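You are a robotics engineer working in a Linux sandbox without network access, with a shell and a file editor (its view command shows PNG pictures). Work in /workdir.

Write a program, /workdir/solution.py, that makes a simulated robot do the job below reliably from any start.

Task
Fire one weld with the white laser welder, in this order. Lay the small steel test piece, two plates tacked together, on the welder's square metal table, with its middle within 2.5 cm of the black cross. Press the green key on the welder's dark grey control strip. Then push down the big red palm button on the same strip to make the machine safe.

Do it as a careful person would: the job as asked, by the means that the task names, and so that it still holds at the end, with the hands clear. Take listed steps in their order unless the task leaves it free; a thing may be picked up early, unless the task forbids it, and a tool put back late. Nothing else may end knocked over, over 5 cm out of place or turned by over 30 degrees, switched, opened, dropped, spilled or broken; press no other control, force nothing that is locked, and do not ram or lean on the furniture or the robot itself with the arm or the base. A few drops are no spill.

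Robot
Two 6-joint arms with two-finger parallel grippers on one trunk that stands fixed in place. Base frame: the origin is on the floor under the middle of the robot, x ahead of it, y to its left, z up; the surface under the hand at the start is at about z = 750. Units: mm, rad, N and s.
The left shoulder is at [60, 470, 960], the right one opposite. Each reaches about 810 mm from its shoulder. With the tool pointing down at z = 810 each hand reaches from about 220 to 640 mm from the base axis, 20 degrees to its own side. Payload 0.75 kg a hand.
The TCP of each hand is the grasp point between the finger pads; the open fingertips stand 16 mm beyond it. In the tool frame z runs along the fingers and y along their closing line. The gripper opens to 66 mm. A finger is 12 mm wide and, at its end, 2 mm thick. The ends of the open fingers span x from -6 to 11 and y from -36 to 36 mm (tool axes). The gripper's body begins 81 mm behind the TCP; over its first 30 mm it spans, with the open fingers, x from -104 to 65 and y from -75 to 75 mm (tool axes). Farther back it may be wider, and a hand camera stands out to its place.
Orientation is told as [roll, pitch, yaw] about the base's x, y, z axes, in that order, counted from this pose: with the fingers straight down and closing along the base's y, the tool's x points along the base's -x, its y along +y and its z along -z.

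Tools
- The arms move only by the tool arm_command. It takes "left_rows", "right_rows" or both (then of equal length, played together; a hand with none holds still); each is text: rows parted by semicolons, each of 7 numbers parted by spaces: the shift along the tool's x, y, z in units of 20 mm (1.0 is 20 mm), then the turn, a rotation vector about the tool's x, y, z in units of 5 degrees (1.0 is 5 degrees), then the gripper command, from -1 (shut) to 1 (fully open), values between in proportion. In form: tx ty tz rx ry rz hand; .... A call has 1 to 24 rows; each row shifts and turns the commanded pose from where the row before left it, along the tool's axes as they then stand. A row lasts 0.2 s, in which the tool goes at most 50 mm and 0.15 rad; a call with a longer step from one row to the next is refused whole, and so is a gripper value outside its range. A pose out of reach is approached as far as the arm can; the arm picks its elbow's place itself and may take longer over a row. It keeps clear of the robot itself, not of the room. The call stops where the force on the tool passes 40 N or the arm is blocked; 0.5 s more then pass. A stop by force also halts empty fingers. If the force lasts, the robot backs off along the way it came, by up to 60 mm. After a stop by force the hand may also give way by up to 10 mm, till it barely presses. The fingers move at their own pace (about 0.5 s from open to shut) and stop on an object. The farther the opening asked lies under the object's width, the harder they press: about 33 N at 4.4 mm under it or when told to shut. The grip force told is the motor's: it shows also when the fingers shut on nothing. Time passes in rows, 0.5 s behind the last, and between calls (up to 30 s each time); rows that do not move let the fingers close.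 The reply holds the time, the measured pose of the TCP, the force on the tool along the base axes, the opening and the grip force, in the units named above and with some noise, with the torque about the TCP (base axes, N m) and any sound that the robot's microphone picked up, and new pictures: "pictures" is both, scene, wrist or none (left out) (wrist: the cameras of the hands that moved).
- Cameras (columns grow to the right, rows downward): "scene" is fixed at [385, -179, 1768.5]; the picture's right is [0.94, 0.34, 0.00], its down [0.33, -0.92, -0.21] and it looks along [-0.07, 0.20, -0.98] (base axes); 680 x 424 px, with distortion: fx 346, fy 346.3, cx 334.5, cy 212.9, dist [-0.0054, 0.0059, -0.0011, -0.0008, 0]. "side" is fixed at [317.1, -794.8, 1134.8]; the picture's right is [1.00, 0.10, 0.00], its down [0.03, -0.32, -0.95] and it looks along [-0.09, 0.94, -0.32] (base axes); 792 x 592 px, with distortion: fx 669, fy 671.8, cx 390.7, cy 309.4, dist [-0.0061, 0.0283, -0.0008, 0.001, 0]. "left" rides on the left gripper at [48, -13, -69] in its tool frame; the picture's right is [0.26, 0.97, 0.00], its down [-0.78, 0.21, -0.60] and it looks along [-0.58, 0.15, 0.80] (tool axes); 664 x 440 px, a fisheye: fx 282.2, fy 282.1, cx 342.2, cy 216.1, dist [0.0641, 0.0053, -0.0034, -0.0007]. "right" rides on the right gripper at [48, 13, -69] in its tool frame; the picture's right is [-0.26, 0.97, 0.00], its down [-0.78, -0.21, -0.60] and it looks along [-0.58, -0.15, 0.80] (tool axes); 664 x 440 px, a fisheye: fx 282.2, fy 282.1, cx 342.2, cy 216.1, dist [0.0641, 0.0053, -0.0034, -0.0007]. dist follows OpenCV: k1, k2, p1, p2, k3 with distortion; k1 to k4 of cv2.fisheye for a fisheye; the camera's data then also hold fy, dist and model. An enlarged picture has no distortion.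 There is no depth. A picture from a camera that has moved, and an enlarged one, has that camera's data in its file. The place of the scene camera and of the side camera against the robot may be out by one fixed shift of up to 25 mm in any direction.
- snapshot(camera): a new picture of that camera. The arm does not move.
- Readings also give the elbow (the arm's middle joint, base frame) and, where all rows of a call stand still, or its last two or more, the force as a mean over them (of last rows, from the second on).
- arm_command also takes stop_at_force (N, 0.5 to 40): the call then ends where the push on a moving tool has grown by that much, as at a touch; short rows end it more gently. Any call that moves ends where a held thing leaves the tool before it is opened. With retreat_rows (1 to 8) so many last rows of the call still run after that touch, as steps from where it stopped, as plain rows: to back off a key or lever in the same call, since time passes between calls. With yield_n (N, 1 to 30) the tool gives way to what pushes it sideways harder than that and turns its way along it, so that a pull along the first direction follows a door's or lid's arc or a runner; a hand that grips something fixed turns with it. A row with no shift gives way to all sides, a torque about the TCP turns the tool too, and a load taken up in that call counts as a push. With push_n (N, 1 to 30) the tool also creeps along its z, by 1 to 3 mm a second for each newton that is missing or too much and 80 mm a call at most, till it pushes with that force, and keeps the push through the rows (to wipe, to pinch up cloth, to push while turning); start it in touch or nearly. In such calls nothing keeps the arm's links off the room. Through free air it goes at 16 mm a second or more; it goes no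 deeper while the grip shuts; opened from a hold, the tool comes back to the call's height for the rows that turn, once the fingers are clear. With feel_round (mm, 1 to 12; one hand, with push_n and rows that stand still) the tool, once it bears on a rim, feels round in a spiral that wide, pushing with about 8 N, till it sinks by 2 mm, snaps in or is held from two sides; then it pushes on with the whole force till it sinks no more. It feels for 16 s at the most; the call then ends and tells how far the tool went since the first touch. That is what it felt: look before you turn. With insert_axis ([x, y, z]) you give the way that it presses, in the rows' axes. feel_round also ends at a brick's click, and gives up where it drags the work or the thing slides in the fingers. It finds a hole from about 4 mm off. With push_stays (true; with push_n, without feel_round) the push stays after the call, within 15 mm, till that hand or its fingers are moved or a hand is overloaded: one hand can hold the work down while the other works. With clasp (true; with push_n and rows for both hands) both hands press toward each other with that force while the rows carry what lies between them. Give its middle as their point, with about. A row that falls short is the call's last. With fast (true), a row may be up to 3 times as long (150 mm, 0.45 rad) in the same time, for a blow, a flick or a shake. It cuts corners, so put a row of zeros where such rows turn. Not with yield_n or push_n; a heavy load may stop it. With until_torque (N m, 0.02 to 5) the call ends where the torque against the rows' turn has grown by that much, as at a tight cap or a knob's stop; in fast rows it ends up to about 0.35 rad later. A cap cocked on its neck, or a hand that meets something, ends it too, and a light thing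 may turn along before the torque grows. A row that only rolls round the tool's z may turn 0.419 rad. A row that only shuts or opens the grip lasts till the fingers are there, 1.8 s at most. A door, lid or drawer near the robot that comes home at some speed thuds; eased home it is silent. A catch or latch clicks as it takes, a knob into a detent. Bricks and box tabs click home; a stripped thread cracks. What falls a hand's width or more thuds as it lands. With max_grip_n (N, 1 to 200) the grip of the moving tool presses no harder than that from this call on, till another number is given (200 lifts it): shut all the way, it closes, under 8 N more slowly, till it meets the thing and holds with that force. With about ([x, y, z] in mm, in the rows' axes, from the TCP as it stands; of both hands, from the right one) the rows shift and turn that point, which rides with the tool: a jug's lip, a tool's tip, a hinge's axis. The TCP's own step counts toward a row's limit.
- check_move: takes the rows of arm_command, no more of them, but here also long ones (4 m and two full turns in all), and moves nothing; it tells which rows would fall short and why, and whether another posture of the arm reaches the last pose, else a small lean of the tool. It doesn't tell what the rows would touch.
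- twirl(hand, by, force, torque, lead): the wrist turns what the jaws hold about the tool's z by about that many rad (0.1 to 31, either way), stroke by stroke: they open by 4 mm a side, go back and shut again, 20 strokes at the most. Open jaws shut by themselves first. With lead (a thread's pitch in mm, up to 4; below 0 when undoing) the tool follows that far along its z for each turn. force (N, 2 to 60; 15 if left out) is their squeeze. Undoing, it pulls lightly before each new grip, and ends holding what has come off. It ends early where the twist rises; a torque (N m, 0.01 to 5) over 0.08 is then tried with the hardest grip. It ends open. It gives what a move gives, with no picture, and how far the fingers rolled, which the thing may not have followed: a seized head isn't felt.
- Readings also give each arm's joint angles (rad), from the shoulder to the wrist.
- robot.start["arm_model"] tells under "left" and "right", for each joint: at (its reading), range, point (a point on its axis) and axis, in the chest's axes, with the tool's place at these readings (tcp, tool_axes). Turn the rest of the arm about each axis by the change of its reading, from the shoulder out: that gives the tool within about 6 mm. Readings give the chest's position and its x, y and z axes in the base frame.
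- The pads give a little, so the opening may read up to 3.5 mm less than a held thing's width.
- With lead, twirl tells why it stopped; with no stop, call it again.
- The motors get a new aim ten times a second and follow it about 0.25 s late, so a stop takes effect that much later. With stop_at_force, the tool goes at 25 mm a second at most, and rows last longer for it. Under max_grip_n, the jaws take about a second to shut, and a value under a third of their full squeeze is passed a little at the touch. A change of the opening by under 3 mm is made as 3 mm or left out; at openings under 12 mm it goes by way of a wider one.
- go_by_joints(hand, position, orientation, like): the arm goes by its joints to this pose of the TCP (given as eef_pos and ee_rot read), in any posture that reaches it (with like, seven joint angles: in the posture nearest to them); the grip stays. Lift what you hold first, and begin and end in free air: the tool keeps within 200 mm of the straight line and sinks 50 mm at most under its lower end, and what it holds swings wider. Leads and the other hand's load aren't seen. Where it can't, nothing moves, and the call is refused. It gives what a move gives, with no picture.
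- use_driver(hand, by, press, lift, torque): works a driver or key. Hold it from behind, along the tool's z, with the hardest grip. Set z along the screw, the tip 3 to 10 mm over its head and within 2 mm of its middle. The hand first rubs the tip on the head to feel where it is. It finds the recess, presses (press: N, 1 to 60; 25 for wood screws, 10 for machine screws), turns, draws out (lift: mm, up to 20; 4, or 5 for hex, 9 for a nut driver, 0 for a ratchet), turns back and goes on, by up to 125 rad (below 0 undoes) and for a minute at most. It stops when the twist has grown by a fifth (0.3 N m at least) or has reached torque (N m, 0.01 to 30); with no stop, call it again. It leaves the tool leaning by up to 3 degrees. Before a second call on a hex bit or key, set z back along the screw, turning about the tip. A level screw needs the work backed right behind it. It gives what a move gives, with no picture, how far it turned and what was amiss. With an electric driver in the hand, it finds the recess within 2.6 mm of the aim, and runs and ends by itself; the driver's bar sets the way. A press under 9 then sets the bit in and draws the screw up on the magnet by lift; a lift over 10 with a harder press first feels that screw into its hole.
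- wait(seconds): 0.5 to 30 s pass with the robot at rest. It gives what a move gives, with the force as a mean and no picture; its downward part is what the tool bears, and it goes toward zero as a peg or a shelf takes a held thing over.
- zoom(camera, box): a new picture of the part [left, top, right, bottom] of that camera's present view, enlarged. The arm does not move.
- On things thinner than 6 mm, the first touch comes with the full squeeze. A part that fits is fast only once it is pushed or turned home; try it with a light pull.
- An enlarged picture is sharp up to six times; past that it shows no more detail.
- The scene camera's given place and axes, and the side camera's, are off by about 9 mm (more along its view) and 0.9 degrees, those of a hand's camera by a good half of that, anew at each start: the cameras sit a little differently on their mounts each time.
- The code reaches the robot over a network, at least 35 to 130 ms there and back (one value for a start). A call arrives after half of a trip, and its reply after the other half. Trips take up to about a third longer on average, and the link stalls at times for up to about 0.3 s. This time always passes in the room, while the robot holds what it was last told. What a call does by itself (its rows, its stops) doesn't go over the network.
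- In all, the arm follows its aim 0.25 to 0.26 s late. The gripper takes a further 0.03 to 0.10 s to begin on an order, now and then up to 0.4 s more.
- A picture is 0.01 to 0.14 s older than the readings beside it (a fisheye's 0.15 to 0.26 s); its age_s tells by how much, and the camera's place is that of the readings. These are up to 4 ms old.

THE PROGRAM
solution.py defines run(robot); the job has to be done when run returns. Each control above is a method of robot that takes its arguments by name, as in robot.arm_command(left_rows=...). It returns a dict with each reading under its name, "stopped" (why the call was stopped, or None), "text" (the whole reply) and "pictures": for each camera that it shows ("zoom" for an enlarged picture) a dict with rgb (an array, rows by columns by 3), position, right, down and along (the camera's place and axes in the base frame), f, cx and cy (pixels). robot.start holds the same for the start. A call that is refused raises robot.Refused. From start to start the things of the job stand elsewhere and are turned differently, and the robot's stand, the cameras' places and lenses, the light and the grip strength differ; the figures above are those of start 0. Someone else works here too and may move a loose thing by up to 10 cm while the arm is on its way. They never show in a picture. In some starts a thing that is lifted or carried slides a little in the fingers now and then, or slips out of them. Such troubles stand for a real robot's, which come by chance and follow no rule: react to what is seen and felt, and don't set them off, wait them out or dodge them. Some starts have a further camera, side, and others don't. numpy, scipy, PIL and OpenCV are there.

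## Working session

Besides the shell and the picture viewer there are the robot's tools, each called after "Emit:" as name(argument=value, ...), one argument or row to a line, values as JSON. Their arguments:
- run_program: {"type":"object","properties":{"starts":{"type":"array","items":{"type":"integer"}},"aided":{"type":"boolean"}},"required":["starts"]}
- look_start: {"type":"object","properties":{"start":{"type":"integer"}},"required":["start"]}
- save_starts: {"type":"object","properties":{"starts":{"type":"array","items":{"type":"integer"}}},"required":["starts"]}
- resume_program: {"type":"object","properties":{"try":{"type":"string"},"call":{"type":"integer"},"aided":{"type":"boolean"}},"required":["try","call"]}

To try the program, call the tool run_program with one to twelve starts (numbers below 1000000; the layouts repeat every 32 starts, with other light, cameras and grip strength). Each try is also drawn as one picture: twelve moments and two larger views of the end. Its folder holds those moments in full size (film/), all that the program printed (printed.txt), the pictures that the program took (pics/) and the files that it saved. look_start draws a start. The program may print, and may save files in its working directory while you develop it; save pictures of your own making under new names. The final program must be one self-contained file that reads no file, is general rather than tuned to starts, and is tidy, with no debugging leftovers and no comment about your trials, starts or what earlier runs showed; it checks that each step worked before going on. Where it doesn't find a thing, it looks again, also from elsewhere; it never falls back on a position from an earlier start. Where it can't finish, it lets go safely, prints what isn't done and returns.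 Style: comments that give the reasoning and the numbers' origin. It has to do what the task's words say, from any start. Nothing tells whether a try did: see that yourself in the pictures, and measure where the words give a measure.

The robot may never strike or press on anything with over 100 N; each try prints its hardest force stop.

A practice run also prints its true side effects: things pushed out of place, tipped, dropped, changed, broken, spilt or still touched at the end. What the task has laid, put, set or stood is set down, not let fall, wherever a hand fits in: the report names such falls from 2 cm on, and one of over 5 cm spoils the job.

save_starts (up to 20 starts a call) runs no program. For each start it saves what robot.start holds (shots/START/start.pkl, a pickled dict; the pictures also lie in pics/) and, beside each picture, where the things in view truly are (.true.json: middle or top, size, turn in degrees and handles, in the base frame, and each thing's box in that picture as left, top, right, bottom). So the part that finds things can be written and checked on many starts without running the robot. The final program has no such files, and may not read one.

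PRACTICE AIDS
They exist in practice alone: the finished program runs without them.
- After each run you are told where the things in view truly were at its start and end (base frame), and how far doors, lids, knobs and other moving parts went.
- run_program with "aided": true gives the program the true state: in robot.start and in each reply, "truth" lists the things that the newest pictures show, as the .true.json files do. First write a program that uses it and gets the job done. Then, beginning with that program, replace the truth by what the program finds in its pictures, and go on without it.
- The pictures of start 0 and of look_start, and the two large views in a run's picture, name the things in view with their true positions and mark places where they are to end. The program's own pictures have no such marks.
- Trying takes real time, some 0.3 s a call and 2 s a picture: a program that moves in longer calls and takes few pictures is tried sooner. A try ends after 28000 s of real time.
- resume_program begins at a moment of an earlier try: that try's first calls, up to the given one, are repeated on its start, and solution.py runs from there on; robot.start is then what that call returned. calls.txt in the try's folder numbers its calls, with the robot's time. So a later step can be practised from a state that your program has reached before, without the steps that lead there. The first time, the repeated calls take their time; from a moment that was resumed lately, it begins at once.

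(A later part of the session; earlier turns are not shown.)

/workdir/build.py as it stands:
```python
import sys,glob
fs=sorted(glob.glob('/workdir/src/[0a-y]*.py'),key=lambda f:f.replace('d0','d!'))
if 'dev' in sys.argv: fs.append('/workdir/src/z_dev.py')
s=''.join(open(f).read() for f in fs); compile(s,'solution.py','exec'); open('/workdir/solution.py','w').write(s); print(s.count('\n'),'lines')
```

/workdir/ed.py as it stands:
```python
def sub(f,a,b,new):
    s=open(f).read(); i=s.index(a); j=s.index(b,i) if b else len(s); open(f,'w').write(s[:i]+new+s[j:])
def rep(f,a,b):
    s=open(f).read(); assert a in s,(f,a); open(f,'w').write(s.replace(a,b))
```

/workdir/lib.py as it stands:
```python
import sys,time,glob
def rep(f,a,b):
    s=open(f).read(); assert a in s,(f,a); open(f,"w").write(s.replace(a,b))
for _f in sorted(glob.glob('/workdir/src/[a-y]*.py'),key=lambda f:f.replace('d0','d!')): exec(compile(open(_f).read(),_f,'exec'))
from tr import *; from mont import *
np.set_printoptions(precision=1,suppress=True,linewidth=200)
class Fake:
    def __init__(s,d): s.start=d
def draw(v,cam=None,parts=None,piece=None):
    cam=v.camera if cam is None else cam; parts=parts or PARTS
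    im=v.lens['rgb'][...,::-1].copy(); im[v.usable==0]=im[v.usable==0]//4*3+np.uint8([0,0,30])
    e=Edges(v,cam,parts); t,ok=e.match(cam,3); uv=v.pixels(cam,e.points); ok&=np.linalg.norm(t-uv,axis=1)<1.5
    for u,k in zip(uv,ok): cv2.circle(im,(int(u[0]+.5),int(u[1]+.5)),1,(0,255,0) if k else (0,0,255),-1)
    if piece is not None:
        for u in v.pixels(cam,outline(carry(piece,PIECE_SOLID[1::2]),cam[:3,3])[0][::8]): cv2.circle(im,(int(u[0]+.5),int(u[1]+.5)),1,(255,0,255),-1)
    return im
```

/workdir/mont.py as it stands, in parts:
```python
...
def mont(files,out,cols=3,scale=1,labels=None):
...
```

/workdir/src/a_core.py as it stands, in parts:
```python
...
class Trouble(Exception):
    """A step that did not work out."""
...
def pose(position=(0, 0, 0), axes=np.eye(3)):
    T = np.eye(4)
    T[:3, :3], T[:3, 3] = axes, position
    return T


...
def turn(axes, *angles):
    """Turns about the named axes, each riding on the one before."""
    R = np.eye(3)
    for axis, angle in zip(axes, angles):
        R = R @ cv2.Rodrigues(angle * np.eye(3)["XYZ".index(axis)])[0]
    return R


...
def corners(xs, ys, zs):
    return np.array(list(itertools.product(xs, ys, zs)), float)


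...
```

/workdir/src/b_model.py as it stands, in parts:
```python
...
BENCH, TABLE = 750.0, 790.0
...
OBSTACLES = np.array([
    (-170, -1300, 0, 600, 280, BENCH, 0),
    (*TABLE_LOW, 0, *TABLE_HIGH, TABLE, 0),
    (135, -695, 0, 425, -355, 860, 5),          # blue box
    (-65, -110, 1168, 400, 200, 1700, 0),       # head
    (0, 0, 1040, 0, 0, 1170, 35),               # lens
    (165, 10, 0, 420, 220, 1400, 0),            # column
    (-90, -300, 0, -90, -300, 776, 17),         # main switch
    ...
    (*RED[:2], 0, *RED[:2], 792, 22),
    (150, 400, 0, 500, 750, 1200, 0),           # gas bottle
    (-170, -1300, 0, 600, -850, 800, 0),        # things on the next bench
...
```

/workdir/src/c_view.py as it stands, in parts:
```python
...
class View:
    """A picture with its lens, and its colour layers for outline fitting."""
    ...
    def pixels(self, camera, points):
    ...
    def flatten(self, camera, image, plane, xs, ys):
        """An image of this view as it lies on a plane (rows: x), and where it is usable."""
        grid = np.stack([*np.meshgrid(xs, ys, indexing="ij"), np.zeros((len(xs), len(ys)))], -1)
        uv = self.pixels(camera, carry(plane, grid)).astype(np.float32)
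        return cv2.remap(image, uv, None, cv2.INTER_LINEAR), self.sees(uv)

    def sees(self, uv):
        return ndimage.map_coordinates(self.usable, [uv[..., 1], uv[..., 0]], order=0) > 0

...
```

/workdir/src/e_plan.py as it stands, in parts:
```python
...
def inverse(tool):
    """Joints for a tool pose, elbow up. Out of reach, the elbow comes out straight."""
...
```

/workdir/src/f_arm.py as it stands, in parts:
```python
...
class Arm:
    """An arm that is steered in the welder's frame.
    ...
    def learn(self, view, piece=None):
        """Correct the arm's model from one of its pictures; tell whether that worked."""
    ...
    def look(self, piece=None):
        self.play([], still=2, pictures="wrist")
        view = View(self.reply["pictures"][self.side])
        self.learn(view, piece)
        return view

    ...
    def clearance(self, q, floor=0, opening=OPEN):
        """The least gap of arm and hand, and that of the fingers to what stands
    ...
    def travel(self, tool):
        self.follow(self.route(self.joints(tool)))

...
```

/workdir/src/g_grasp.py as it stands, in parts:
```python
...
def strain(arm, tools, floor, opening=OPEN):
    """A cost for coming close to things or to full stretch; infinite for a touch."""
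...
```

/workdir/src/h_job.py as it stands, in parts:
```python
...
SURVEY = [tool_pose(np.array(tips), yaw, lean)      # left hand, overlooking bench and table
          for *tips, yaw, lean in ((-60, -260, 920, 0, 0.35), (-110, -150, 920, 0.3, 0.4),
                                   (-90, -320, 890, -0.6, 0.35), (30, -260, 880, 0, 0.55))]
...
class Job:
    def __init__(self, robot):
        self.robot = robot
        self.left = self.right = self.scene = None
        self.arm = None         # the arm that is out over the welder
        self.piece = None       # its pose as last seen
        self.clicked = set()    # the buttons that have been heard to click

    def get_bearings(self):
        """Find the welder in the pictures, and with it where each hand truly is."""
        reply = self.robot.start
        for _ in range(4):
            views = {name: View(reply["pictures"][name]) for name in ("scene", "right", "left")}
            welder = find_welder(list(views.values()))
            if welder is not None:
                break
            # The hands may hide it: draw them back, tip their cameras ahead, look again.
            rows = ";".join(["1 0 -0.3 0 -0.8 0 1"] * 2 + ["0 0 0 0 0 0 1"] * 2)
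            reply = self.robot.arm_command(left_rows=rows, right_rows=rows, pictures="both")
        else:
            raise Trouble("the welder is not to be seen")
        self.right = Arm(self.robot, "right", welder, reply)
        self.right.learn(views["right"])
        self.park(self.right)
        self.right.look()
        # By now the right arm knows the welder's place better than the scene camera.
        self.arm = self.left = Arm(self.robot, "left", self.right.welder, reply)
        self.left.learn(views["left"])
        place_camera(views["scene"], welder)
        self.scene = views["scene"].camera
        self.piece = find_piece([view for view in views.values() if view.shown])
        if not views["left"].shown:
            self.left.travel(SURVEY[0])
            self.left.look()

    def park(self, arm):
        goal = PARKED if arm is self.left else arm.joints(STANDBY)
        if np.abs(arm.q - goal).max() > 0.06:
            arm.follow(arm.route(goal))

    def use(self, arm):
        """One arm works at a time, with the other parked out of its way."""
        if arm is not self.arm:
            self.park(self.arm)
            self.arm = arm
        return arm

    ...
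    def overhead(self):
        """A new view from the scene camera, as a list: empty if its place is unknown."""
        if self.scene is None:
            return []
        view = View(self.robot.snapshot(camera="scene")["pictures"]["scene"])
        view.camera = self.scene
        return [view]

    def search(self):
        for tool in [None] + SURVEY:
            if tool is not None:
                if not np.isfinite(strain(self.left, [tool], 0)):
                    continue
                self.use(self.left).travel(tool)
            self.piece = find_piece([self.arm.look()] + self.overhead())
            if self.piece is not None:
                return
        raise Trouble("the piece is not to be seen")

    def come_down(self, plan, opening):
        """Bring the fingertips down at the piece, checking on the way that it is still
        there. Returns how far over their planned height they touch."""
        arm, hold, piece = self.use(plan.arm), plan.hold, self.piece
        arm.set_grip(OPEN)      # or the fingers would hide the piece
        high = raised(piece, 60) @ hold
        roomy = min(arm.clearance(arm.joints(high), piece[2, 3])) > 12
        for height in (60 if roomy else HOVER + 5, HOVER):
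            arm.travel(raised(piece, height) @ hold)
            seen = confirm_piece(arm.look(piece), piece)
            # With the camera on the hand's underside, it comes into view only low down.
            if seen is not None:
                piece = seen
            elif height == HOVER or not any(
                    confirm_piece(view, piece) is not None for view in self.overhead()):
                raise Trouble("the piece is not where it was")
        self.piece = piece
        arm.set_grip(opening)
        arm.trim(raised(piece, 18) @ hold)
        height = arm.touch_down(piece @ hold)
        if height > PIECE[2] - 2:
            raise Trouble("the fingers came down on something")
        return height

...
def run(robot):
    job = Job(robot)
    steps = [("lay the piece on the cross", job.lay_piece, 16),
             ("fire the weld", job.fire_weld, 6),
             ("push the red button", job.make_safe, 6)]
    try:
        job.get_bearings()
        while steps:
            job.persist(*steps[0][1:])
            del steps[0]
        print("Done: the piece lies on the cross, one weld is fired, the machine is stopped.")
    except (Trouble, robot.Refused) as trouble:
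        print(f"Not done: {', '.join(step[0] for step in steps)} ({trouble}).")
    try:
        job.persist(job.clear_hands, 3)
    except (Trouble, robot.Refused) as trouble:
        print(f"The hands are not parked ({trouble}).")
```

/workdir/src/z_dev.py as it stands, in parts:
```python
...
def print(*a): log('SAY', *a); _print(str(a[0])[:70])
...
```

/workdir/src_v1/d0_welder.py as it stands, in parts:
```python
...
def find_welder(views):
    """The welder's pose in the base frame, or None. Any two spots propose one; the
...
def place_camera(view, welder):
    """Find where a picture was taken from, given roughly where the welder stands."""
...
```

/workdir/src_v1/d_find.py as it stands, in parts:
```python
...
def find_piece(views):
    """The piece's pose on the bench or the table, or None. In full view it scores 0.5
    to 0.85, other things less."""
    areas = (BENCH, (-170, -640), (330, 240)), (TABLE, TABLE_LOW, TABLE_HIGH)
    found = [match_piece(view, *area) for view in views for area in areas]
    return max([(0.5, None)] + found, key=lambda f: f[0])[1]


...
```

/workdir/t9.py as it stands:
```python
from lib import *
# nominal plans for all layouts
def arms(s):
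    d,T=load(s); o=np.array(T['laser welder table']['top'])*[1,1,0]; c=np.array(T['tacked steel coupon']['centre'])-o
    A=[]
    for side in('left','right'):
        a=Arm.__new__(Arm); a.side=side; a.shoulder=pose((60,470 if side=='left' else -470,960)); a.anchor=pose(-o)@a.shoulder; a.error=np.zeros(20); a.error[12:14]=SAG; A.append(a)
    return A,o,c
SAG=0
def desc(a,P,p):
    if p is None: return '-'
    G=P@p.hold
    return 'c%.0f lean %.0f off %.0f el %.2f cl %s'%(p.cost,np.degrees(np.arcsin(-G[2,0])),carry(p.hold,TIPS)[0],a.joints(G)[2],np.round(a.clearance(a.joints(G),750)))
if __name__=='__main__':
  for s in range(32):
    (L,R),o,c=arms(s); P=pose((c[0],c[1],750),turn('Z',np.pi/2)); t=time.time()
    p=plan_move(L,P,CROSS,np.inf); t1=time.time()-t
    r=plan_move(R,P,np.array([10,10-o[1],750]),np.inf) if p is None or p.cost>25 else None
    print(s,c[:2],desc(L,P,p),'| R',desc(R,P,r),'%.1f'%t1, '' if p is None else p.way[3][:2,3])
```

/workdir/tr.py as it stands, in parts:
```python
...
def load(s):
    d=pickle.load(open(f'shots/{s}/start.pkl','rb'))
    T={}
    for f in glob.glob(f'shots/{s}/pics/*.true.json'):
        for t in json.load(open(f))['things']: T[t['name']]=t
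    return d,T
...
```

View /workdir/runs/019_start11/film.png

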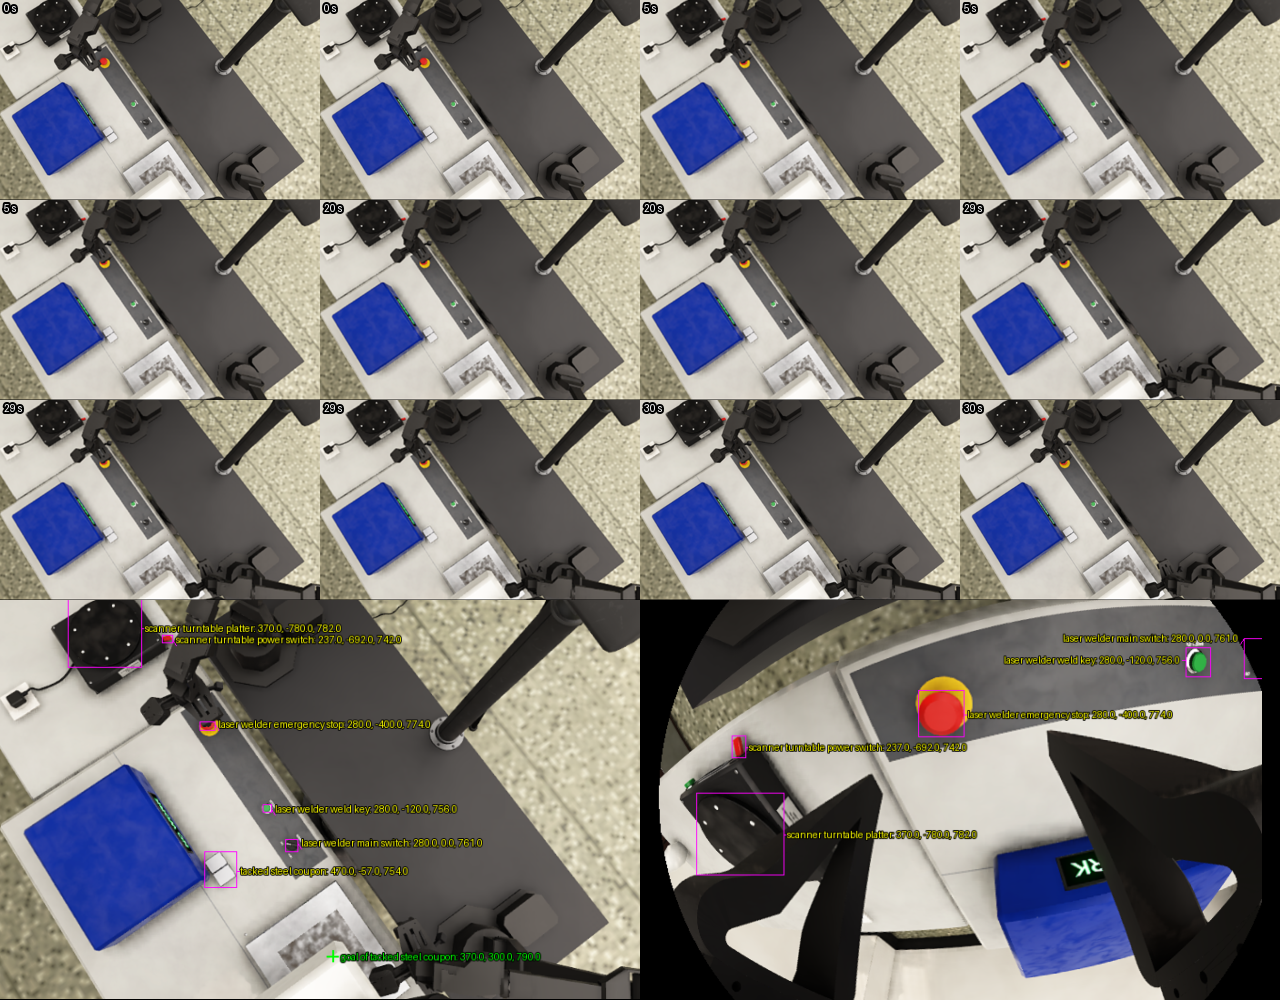

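```bash
cd /workdir && export OMP_NUM_THREADS=1 && ls -d runs/*start11; cat > t22.py <<'E'
from t9 import *
for s in range(40):
    d,T=load(s); o=np.array(T['laser welder table']['top'])*[1,1,0]
    q=np.array(d['left_joint angles']); (L,R),o,c=arms(s); q=inverse(np.linalg.inv(L.shoulder)@pose(d['left_eef_pos'],turn("ZYXY",*d['left_ee_rot'][::-1],np.pi)))
    print(s,o[:2],(np.array(d['left_eef_pos'])-o).round(),'elbow',(np.array(d['left_elbow'])-o).round(),np.round(L.clearance(q)),'scene',(np.array(d['pictures']['scene']['position'])-o).round(),'side' in d['pictures'] and (np.array(d['pictures']['side']['position'])-o).round())
E
python3 t22.py | sed 's/  */ /g'
```

```text
runs/008_start11
runs/009_start11
runs/011_start11
runs/019_start11
0 [470. 350.] [-133. -243. 1005.] elbow [-313. -7. 1221.] [ 94. 128.] scene [ -85. -529. 1768.] [ -153. -1145. 1135.]
1 [420. 350.] [-132. -309. 1069.] elbow [-267. -55. 1193.] [ 91. 152.] scene [ 72. -606. 1767.] [ 694. -554. 1290.]
2 [470. 350.] [-136. -236. 1005.] elbow [-317. -1. 1225.] [ 91. 125.] scene [ -7. -514. 1765.] [ 981. -5. 1210.]
3 [420. 400.] [ -73. -328. 1036.] elbow [-245. -89. 1194.] [ 92. 173.] scene [-138. -424. 2157.] [ -24. -1152. 1134.]
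4 [420. 350.] [ -68. -308. 1003.] elbow [-234. -64. 1169.] [ 85. 171.] scene [ 192. -305. 1727.] [ 540. -766. 1168.]
5 [370. 300.] [ -16. -290. 1003.] elbow [-170. -49. 1121.] [-14. 155.] scene [-352. 16. 2068.] [ 679. -380. 1287.]
6 [420. 350.] [-136. -291. 1044.] elbow [-277. -32. 1212.] [ 98. 144.] scene [ 37. -549. 1745.] [ 959. -395. 1416.]
7 [470. 350.] [-127. -263. 1005.] elbow [-304. -24. 1208.] [ 96. 139.] scene [ 160. -384. 1743.] [ 666. -249. 1195.]
8 [420. 350.] [ -74. -277. 1004.] elbow [-246. -38. 1196.] [ 71. 146.] scene [ 111. -507. 1737.] [ 594. 41. 1167.]
9 [420. 350.] [ -71. -293. 1004.] elbow [-240. -50. 1184.] [ 78. 158.] scene [ 148. -516. 1740.] [ 668. -343. 1294.]
10 [370. 400.] [ -31. -298. 1005.] elbow [-210. -61. 1218.] [ 59. 161.] scene [-343. -555. 1752.] [ 551. -1227. 1338.]
11 [370. 300.] [ 55. 458. 1002.] elbow [-178. 273. 1216.] [-23. 65.] scene [-100. -222. 1977.] [1209. 88. 1331.]
12 [420. 300.] [ -68. -265. 1024.] elbow [-229. -25. 1156.] [ 55. 124.] scene [ 44. -553. 2123.] [ 638. 101. 1115.]
13 [470. 350.] [-121. -290. 1038.] elbow [-289. -51. 1183.] [ 89. 141.] scene [-176. -451. 1794.] [ -246. -1138. 1160.]
14 [420. 350.] [-141. -271. 1073.] elbow [-284. -15. 1224.] [101. 119.] scene [ 102. -600. 1748.] [ 641. 98. 1131.]
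15 [420. 300.] [-133. -262. 1047.] elbow [-269. -2. 1196.] [ 91. 116.] scene [ 309. -503. 2052.] [ -66. -1129. 1181.]
16 [420. 400.] [-138. -332. 1062.] elbow [-280. -75. 1217.] [ 99. 177.] scene [ -88. -499. 1803.] [ 262. -1087. 1076.]
17 [370. 350.] [ -32. -250. 1004.] elbow [-209. -14. 1216.] [ 24. 125.] scene [-426. -448. 1743.] [ 656. -467. 1261.]
18 [520. 350.] [-176. -268. 1029.] elbow [-351. -29. 1204.] [ 95. 150.] scene [ -68. -418. 1788.] [ 389. -882. 1278.]
19 [470. 350.] [-128. -260. 1039.] elbow [-304. -22. 1209.] [ 88. 117.] scene [ -51. -481. 1779.] [ 194. -1088. 1077.]
20 [420. 300.] [ -68. -270. 1004.] elbow [-229. -26. 1155.] [ 57. 140.] scene [ -32. -385. 1789.] [ -66. -1461. 1297.]
21 [420. 300.] [ -74. -231. 1004.] elbow [-246. 11. 1195.] [ 42. 115.] scene [ -55. -476. 1778.] [ 9. -1143. 1089.]
22 [420. 300.] [ -65. -296. 1004.] elbow [-212. -64. 1091.] [-36. 161.] scene [-424. -582. 2088.] [ -96. -1134. 1222.]
23 [370. 300.] [ -83. -256. 1063.] elbow [-219. -1. 1197.] [50. 97.] scene [ 72. -450. 1759.] [ 645. -305. 1263.]
24 [420. 400.] [-104. -242. 1032.] elbow [-291. -14. 1246.] [ 69. 102.] scene [ 62. -609. 2120.] [ 359. -1412. 1181.]
25 [470. 350.] [-135. -234. 1005.] elbow [-316. -1. 1225.] [ 91. 124.] scene [ -85. -482. 2134.] [ 525. -742. 1248.]
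26 [420. 400.] [ -75. -318. 1037.] elbow [-250. -80. 1202.] [ 94. 164.] scene [ -33. -536. 1781.] [ -61. -1437. 1418.]
27 [420. 350.] [ -80. -252. 1006.] elbow [-258. -15. 1215.] [ 63. 126.] scene [-452. -234. 2108.] [ 609. -650. 1162.]
28 [420. 350.] [-142. -265. 1079.] elbow [-286. -10. 1227.] [ 97. 114.] scene [ 43. -468. 2168.] [ 762. -255. 1199.]
29 [470. 300.] [-120. -242. 1005.] elbow [-291. 1. 1186.] [ 87. 124.] scene [ -36. -558. 1755.] [ 382. -954. 1141.]
30 [420. 300.] [ -68. -297. 1005.] elbow [-215. -62. 1098.] [-31. 161.] scene [ -10. -546. 1759.] [ 117. -1108. 1137.]
31 [370. 350.] [ -80. -329. 1040.] elbow [-213. -70. 1179.] [ 78. 173.] scene [ 110. -567. 2096.] [ -355. -1077. 1237.]
32 [470. 350.] [-119. -308. 1004.] elbow [-284. -65. 1169.] [ 85. 173.] scene [ 92. -379. 1761.] [ 429. -894. 1190.]
33 [420. 350.] [-141. -272. 1051.] elbow [-284. -15. 1224.] [102. 127.] scene [ 144. -484. 1784.] [1074. -270. 1364.]
34 [470. 350.] [-122. -288. 1025.] elbow [-291. -48. 1186.] [ 89. 146.] scene [ 60. -567. 1736.] [ 638. -547. 1181.]
35 [420. 400.] [-141. -319. 1072.] elbow [-285. -63. 1225.] [103. 163.] scene [-317. -412. 1789.] [ 665. -255. 1241.]
36 [420. 350.] [ -79. -261. 1004.] elbow [-255. -22. 1210.] [ 66. 134.] scene [ 150. -450. 1733.] [ 167. -1074. 1172.]
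37 [370. 300.] [ -17. -294. 1003.] elbow [-168. -55. 1111.] [-22. 159.] scene [ 173. -310. 1752.] [ -25. -1148. 1138.]
38 [420. 350.] [ -76. -275. 1036.] elbow [-248. -36. 1198.] [ 71. 126.] scene [ 36. -553. 1744.] [ 115. -1113. 1089.]
39 [470. 350.] [-123. -281. 1005.] elbow [-296. -39. 1195.] [ 92. 152.] scene [ -81. -674. 2097.] [ 675. -321. 1174.]
```

```bash
cd /workdir && export OMP_NUM_THREADS=1 && cat > t23.py <<'E'
from t9 import *
out=[];lab=[]
for a in sys.argv[1:]:
    s,name=a.split(':'); d,T=load(int(s)); o=np.array(T['laser welder table']['top'])*[1,1,0]
    v=View(d['pictures'][name])
    ok=place_camera(v,pose(o)); cam=v.camera if ok else pose(-o)@v.given
    im=v.lens['rgb'][...,::-1].copy()
    for b in OBSTACLES[[3,5,9]]:
        C=corners(*zip(np.maximum(b[:3],[-9999,-9999,750]),np.minimum(b[3:6],1450)))
        for A,B in itertools.combinations(C,2):
            if (A!=B).sum()==1:
                P=np.linspace(A,B,30); P=P[((P-cam[:3,3])@cam[:3,2])>20]
                for u in v.pixels(cam,P):
                    if np.abs(u).max()<3000: cv2.circle(im,(int(u[0]),int(u[1])),1,(0,0,255),-1)
    out.append(im); lab.append(a+str(ok))
mont(out,'v/m.png',2,.9,lab)
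E
python3 t23.py 11:side 11:left 27:scene 5:scene
```

```text
(no output)
```

View /workdir/v/m.png

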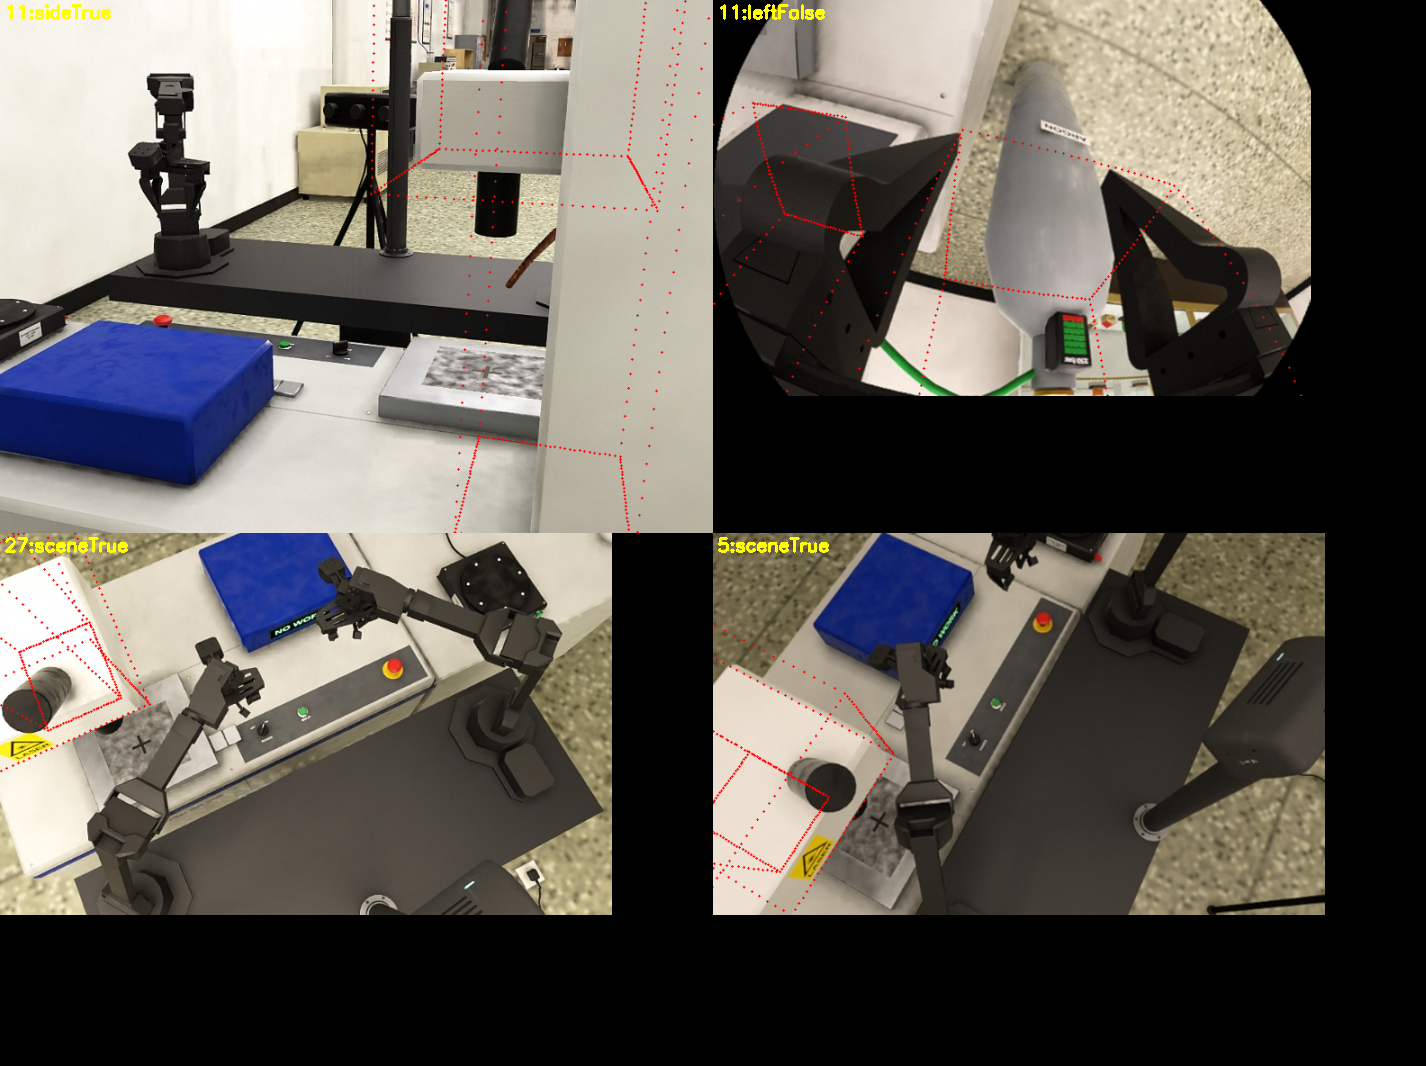

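```bash
cd /workdir && export OMP_NUM_THREADS=1 && cat > t24.py <<'E'
from t9 import *
for s in range(40):
    d,T=load(s); o=np.array(T['laser welder table']['top'])*[1,1,0]
    for n in ('scene','side','left'):
        v=View(d['pictures'][n]); cam=pose(-o)@v.given
        P=np.array([[-65,330,1300.],[300,330,1300]]); u=v.pixels(cam,P)
        if v.sees(u).any() and (n!='side' or cam[1,3]>-300): print(s,n,u.round().tolist(),cam[:3,3].round())
E
python3 t24.py; python3 t23.py 2:side 12:side 0:side 31:side
```

```text
(no output)
```

View /workdir/v/m.png

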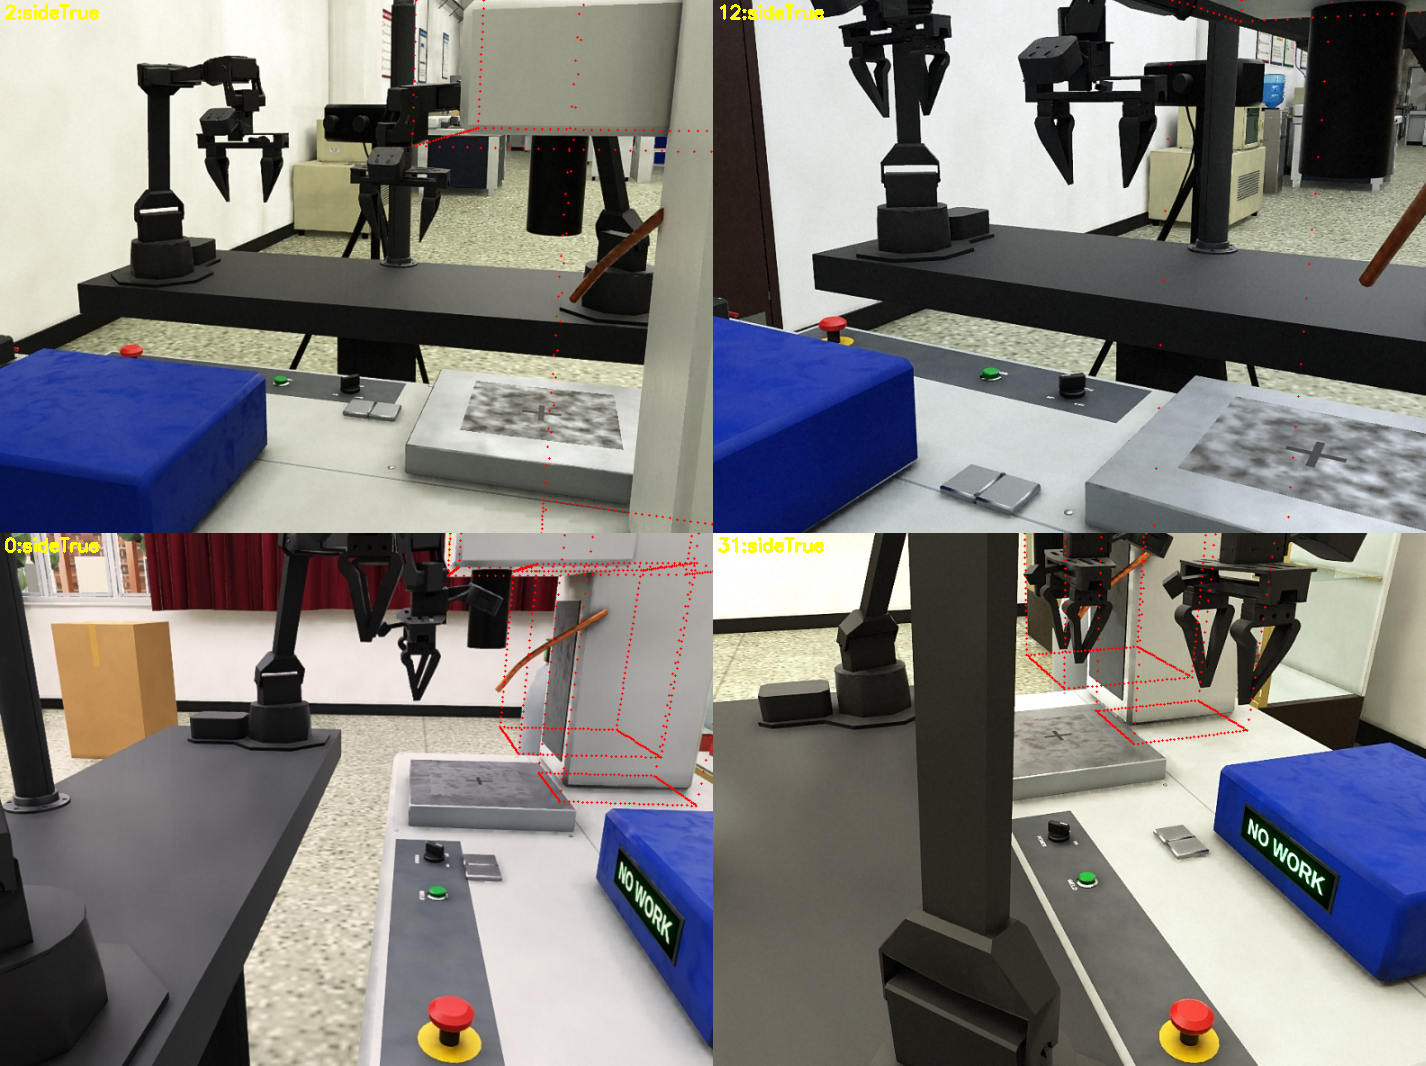

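```bash
cd /workdir && export OMP_NUM_THREADS=1 && cat > t25.py <<'E'
from t9 import *
out=[];lab=[]
for s in (13,0,22,15):
    d,T=load(int(s)); o=np.array(T['laser welder table']['top'])*[1,1,0]
    v=View(d['pictures']['side'])
    ok=place_camera(v,pose(o)); cam=v.camera if ok else pose(-o)@v.given
    im=v.lens['rgb'][...,::-1].copy(); c=v.pixels(cam,[-60,100,1200]); print(c); K=4;r=55
    x0,y0=max(int(c[0])-r,0),max(int(c[1])-r,0)
    im=cv2.resize(im[y0:y0+2*r,x0:x0+2*r],None,fx=K,fy=K,interpolation=cv2.INTER_CUBIC)
    for y in (-110,200,300,400):
        for u in v.pixels(cam,np.linspace((-60,y,1170),(-60,y,1330),8)): cv2.circle(im,(int((u[0]-x0+.5)*K),int((u[1]-y0+.5)*K)),1,(0,0,255),-1)
    out.append(im); lab.append(str(s)+str(ok))
d,T=load(11); o=np.array(T['laser welder table']['top'])*[1,1,0]; v=View(d['pictures']['left']); cam=pose(-o)@v.given
f=np.stack([v.flatten(cam,v.lens['rgb'][...,k].astype(np.float32),pose((0,0,750)),np.arange(0,440),np.arange(100,540))[0] for k in (2,1,0)],-1).astype(np.uint8)
for k in range(0,440,100): f[k,::4]=f[::4,k]=(0,0,255)
out.append(f); lab.append('x0..440 down, y100..540')
mont(out,'v/m.png',3,1,lab)
E
python3 t25.py
```

```text
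[439.5   0.8]
[505.2  24.5]
[549.9 -38.3]
[524.5 -23.3]
```

View /workdir/v/m.png

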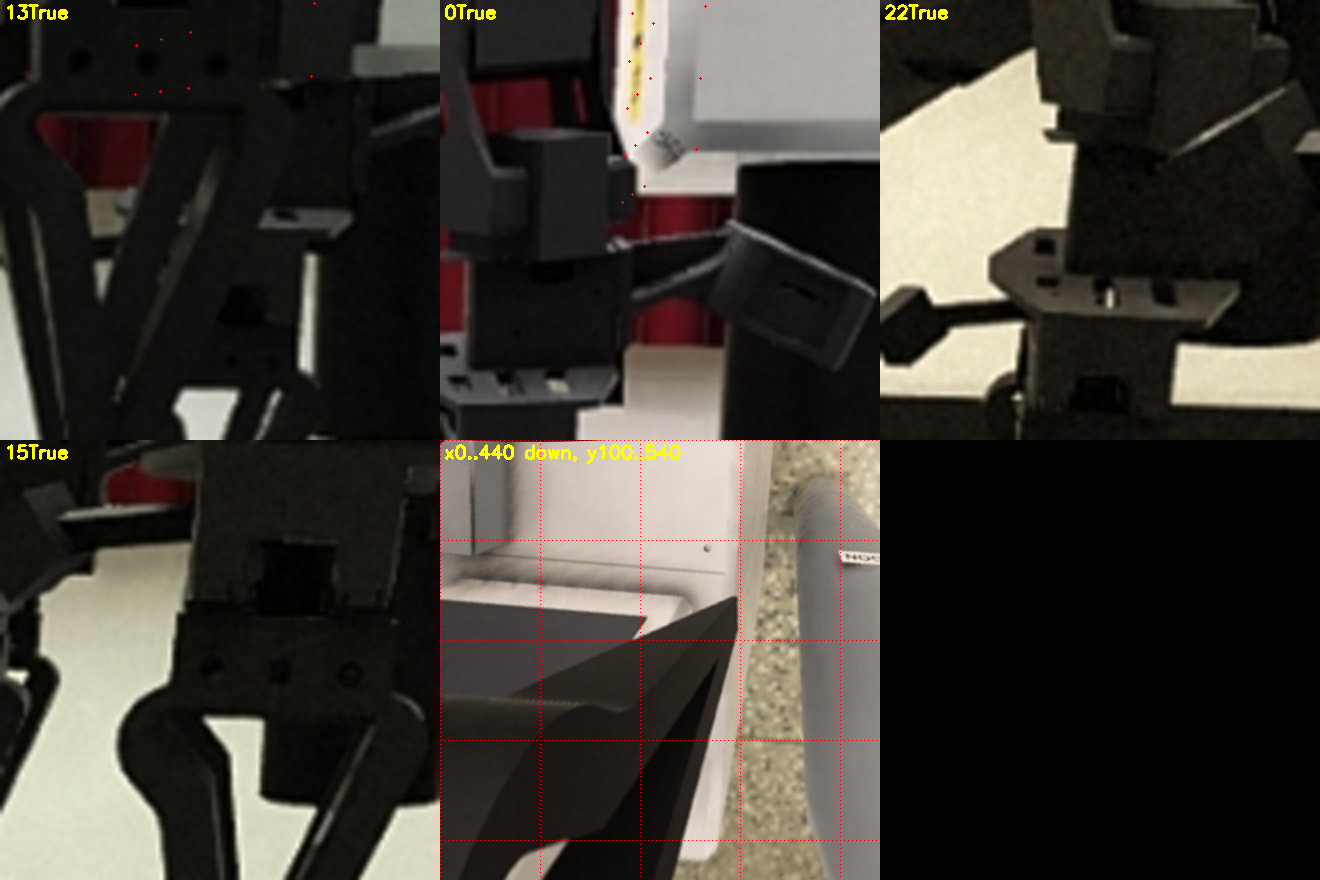

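Emit:
save_starts(
  starts=[43,75,107,139,171,203,235,69,101,133,165,197,229,55,87,119,151,183,215,247],
)

```text
shots/43: start.pkl, pics/000_scene.true.json, pics/000_right.true.json, pics/000_left.true.json, pics/000_side.true.json
shots/75: start.pkl, pics/000_scene.true.json, pics/000_right.true.json, pics/000_left.true.json, pics/000_side.true.json
shots/107: start.pkl, pics/000_scene.true.json, pics/000_right.true.json, pics/000_left.true.json, pics/000_side.true.json
shots/139: start.pkl, pics/000_scene.true.json, pics/000_right.true.json, pics/000_left.true.json, pics/000_side.true.json
shots/171: start.pkl, pics/000_scene.true.json, pics/000_right.true.json, pics/000_left.true.json, pics/000_side.true.json
shots/203: start.pkl, pics/000_scene.true.json, pics/000_right.true.json, pics/000_left.true.json, pics/000_side.true.json
shots/235: start.pkl, pics/000_scene.true.json, pics/000_right.true.json, pics/000_left.true.json, pics/000_side.true.json
shots/69: start.pkl, pics/000_scene.true.json, pics/000_right.true.json, pics/000_left.true.json, pics/000_side.true.json
shots/101: start.pkl, pics/000_scene.true.json, pics/000_right.true.json, pics/000_left.true.json, pics/000_side.true.json
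shots/133: start.pkl, pics/000_scene.true.json, pics/000_right.true.json, pics/000_left.true.json, pics/000_side.true.json
shots/165: start.pkl, pics/000_scene.true.json, pics/000_right.true.json, pics/000_left.true.json, pics/000_side.true.json
shots/197: start.pkl, pics/000_scene.true.json, pics/000_right.true.json, pics/000_left.true.json, pics/000_side.true.json
shots/229: start.pkl, pics/000_scene.true.json, pics/000_right.true.json, pics/000_left.true.json, pics/000_side.true.json
shots/55: start.pkl, pics/000_scene.true.json, pics/000_right.true.json, pics/000_left.true.json, pics/000_side.true.json
shots/87: start.pkl, pics/000_scene.true.json, pics/000_right.true.json, pics/000_left.true.json, pics/000_side.true.json
shots/119: start.pkl, pics/000_scene.true.json, pics/000_right.true.json, pics/000_left.true.json, pics/000_side.true.json
shots/151: start.pkl, pics/000_scene.true.json, pics/000_right.true.json, pics/000_left.true.json, pics/000_side.true.json
shots/183: start.pkl, pics/000_scene.true.json, pics/000_right.true.json, pics/000_left.true.json, pics/000_side.true.json
shots/215: start.pkl, pics/000_scene.true.json, pics/000_right.true.json, pics/000_left.true.json, pics/000_side.true.json
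shots/247: start.pkl, pics/000_scene.true.json, pics/000_right.true.json, pics/000_left.true.json, pics/000_side.true.json
```

```bash
cd /workdir && export OMP_NUM_THREADS=1 && python3 - <<'E'
from ed import *
f='src/b_model.py'
rep(f,"(-170, -1300, 0, 600, 280, BENCH, 0),","(-170, -1300, 0, 600, 400, BENCH, 0),")
rep(f,"(-65, -110, 1168, 400, 200, 1700, 0),","(-70, -110, 1168, 400, 315, 1700, 0),")
rep(f,"(165, 10, 0, 420, 220, 1400, 0),            #","(155, 110, 0, 420, 350, 1400, 0),           #")
rep(f,"(150, 400, 0, 500, 750, 1200, 0),           #","(280, 580, 0, 280, 580, 1150, 120),         #")
E
sed -i 's/for s in range(40):/for s in [11,43, 75, 107, 139, 171, 203, 235, 69, 101, 133, 165, 197, 229, 55, 87, 119, 151, 183, 215, 247]:/; s/,.scene.,(np.array(d\[.pictures.\].*$/,np.round(q,2).tolist(),(np.array(d["right_eef_pos"])-o).round())/' t22.py; python3 t22.py | sed 's/  */ /g'
```

```text
11 [370. 300.] [ 55. 458. 1002.] elbow [-178. 273. 1216.] [ 7. 86.] [0.67, 0.38, 1.23, 0.0, 1.54, 0.67] [ -57. -635. 1032.]
43 [370. 300.] [ -16. -274. 1008.] elbow [-178. -29. 1151.] [ 19. 140.] [-0.99, 0.7, 0.68, 0.0, 1.76, -0.98] [ -22. -683. 1079.]
75 [370. 300.] [ 56. 458. 1002.] elbow [-178. 273. 1216.] [ 7. 85.] [0.67, 0.38, 1.23, 0.0, 1.53, 0.67] [ 8. -701. 1032.]
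107 [370. 300.] [ -18. -280. 1008.] elbow [-177. -34. 1146.] [ 20. 145.] [-0.99, 0.72, 0.64, -0.0, 1.78, -0.99] [ -5. -696. 1121.]
139 [370. 300.] [ -17. -281. 1008.] elbow [-176. -36. 1142.] [ -1. 145.] [-1.0, 0.74, 0.61, 0.0, 1.79, -0.99] [ -13. -618. 1054.]
171 [370. 300.] [ -80. -316. 1007.] elbow [-204. -54. 1140.] [ -2. 175.] [-1.13, 0.75, 0.6, 0.0, 1.81, -1.13] [ -30. -701. 1096.]
203 [370. 300.] [ -82. -324. 1008.] elbow [-203. -61. 1130.] [-10. 182.] [-1.14, 0.79, 0.52, -0.0, 1.84, -1.13] [ 20. -705. 1062.]
235 [370. 300.] [ -80. -314. 1008.] elbow [-206. -49. 1147.] [ 67. 173.] [-1.13, 0.72, 0.65, -0.0, 1.78, -1.13] [ 15. -656. 1055.]
69 [370. 300.] [ -80. -283. 1059.] elbow [-208. -31. 1167.] [ 60. 123.] [-1.1, 0.63, 0.63, 0.0, 1.9, -1.1] [ -7. -590. 1094.]
101 [370. 300.] [ -80. -303. 1003.] elbow [-208. -39. 1159.] [ 65. 166.] [-1.12, 0.66, 0.76, -0.0, 1.73, -1.11] [ 26. -688. 1110.]
133 [370. 300.] [ -18. -278. 1003.] elbow [-177. -34. 1145.] [ 21. 147.] [-0.99, 0.73, 0.65, 0.0, 1.78, -0.99] [ -27. -670. 1084.]
165 [370. 300.] [ -81. -310. 1003.] elbow [-206. -46. 1150.] [ 67. 172.] [-1.12, 0.71, 0.69, -0.0, 1.77, -1.12] [ 20. -716. 1063.]
197 [370. 300.] [ -82. -313. 1039.] elbow [-197. -68. 1116.] [-31. 158.] [-1.13, 0.84, 0.31, -0.0, 2.01, -1.12] [ -62. -648. 1118.]
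229 [370. 300.] [ -80. -308. 1003.] elbow [-207. -44. 1153.] [ 66. 171.] [-1.12, 0.69, 0.71, -0.0, 1.75, -1.12] [ -62. -584. 1111.]
55 [370. 300.] [ -19. -269. 1026.] elbow [-178. -30. 1150.] [ -1. 126.] [-0.99, 0.7, 0.61, 0.0, 1.84, -0.99] [ 1. -716. 1099.]
87 [370. 300.] [ -19. -269. 1028.] elbow [-177. -31. 1148.] [ -3. 125.] [-0.99, 0.71, 0.59, 0.0, 1.85, -0.98] [ -44. -562. 1063.]
119 [370. 300.] [ -82. -303. 1034.] elbow [-206. -46. 1150.] [ -4. 152.] [-1.12, 0.71, 0.58, -0.0, 1.87, -1.12] [ -7. -607. 1036.]
151 [370. 300.] [ -16. -287. 1003.] elbow [-171. -46. 1127.] [-10. 154.] [-1.0, 0.8, 0.52, -0.0, 1.84, -1.0] [ 4. -710. 1122.]
183 [370. 300.] [ -80. -305. 1004.] elbow [-208. -41. 1157.] [ 66. 168.] [-1.12, 0.67, 0.74, -0.0, 1.74, -1.12] [ 17. -686. 1061.]
215 [370. 300.] [ -20. -249. 1004.] elbow [-187. -7. 1177.] [ 10. 125.] [-0.97, 0.58, 0.9, -0.0, 1.68, -0.97] [ -21. -579. 1042.]
247 [370. 300.] [ -16. -281. 1004.] elbow [-174. -38. 1138.] [ -2. 149.] [-0.99, 0.75, 0.6, -0.0, 1.8, -1.0] [ -36. -553. 1115.]
```

```bash
cd /workdir && export OMP_NUM_THREADS=1 && python3 - <<'E'
from ed import *
f='src/h_job.py'
sub(f,"    def get_bearings(self):","    def park(self, arm):",'''    def get_bearings(self):
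        """One attempt to find the welder, and with it where each hand truly is."""
        reply, self.unused = self.unused, None
        if reply is None:
            # The hands may hide it: draw them back, tip their cameras ahead, look again.
            rows = ";".join(["1 0 -0.3 0 -0.8 0 1"] * 2 + ["0 0 0 0 0 0 1"] * 2)
            reply = self.robot.arm_command(left_rows=rows, right_rows=rows, pictures="both")
        views = {name: View(reply["pictures"][name]) for name in ("scene", "right", "left")}
        welder = find_welder(list(views.values()))
        if welder is None:
            raise Trouble("the welder is not to be seen")
        self.right = Arm(self.robot, "right", welder, reply)
        self.right.learn(views["right"])
        self.park(self.right)
        self.right.look()
        # By now the right arm knows the welder's place better than the scene camera.
        self.arm = self.left = Arm(self.robot, "left", self.right.welder, reply)
        place_camera(views["scene"], welder)
        self.scene = views["scene"].camera
        if self.left.learn(views["left"]):
            self.piece = find_piece([view for view in views.values() if view.shown])
        return True

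''')
rep(f,"        self.left = self.right = self.scene = None\n","        self.unused = robot.start   # the first pictures, until they have been looked at\n        self.left = self.right = None\n        self.scene = None           # the scene camera's pose\n")
rep(f,"self.arm = None         #","self.arm = None             #")
rep(f,"self.piece = None       # its","self.piece = None           # its")
rep(f,"self.clicked = set()    #","self.clicked = set()        #")
sub(f,"    def search(self):","    def come_down(",'''    def search(self):
        """Look for the piece from where the hand is, then from other places. A look
        counts only if it also shows the hand where it is itself."""
        for tool in [None] + SURVEY:
            if tool is not None:
                if not np.isfinite(strain(self.left, [tool], 0)):
                    continue
                self.use(self.left).travel(tool)
            view = self.arm.look()
            self.piece = find_piece([view] + self.overhead()) if view.shown else None
            if self.piece is not None:
                return
        raise Trouble("the piece is not to be seen")

''')
rep(f,'''    steps = [("lay the piece on the cross", job.lay_piece, 16),
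''','''    steps = [("find the welder", job.get_bearings, 4),
             ("lay the piece on the cross", job.lay_piece, 16),
''')
rep(f,"        job.get_bearings()\n","")
E
python3 build.py dev
```

```text
1345 lines
```

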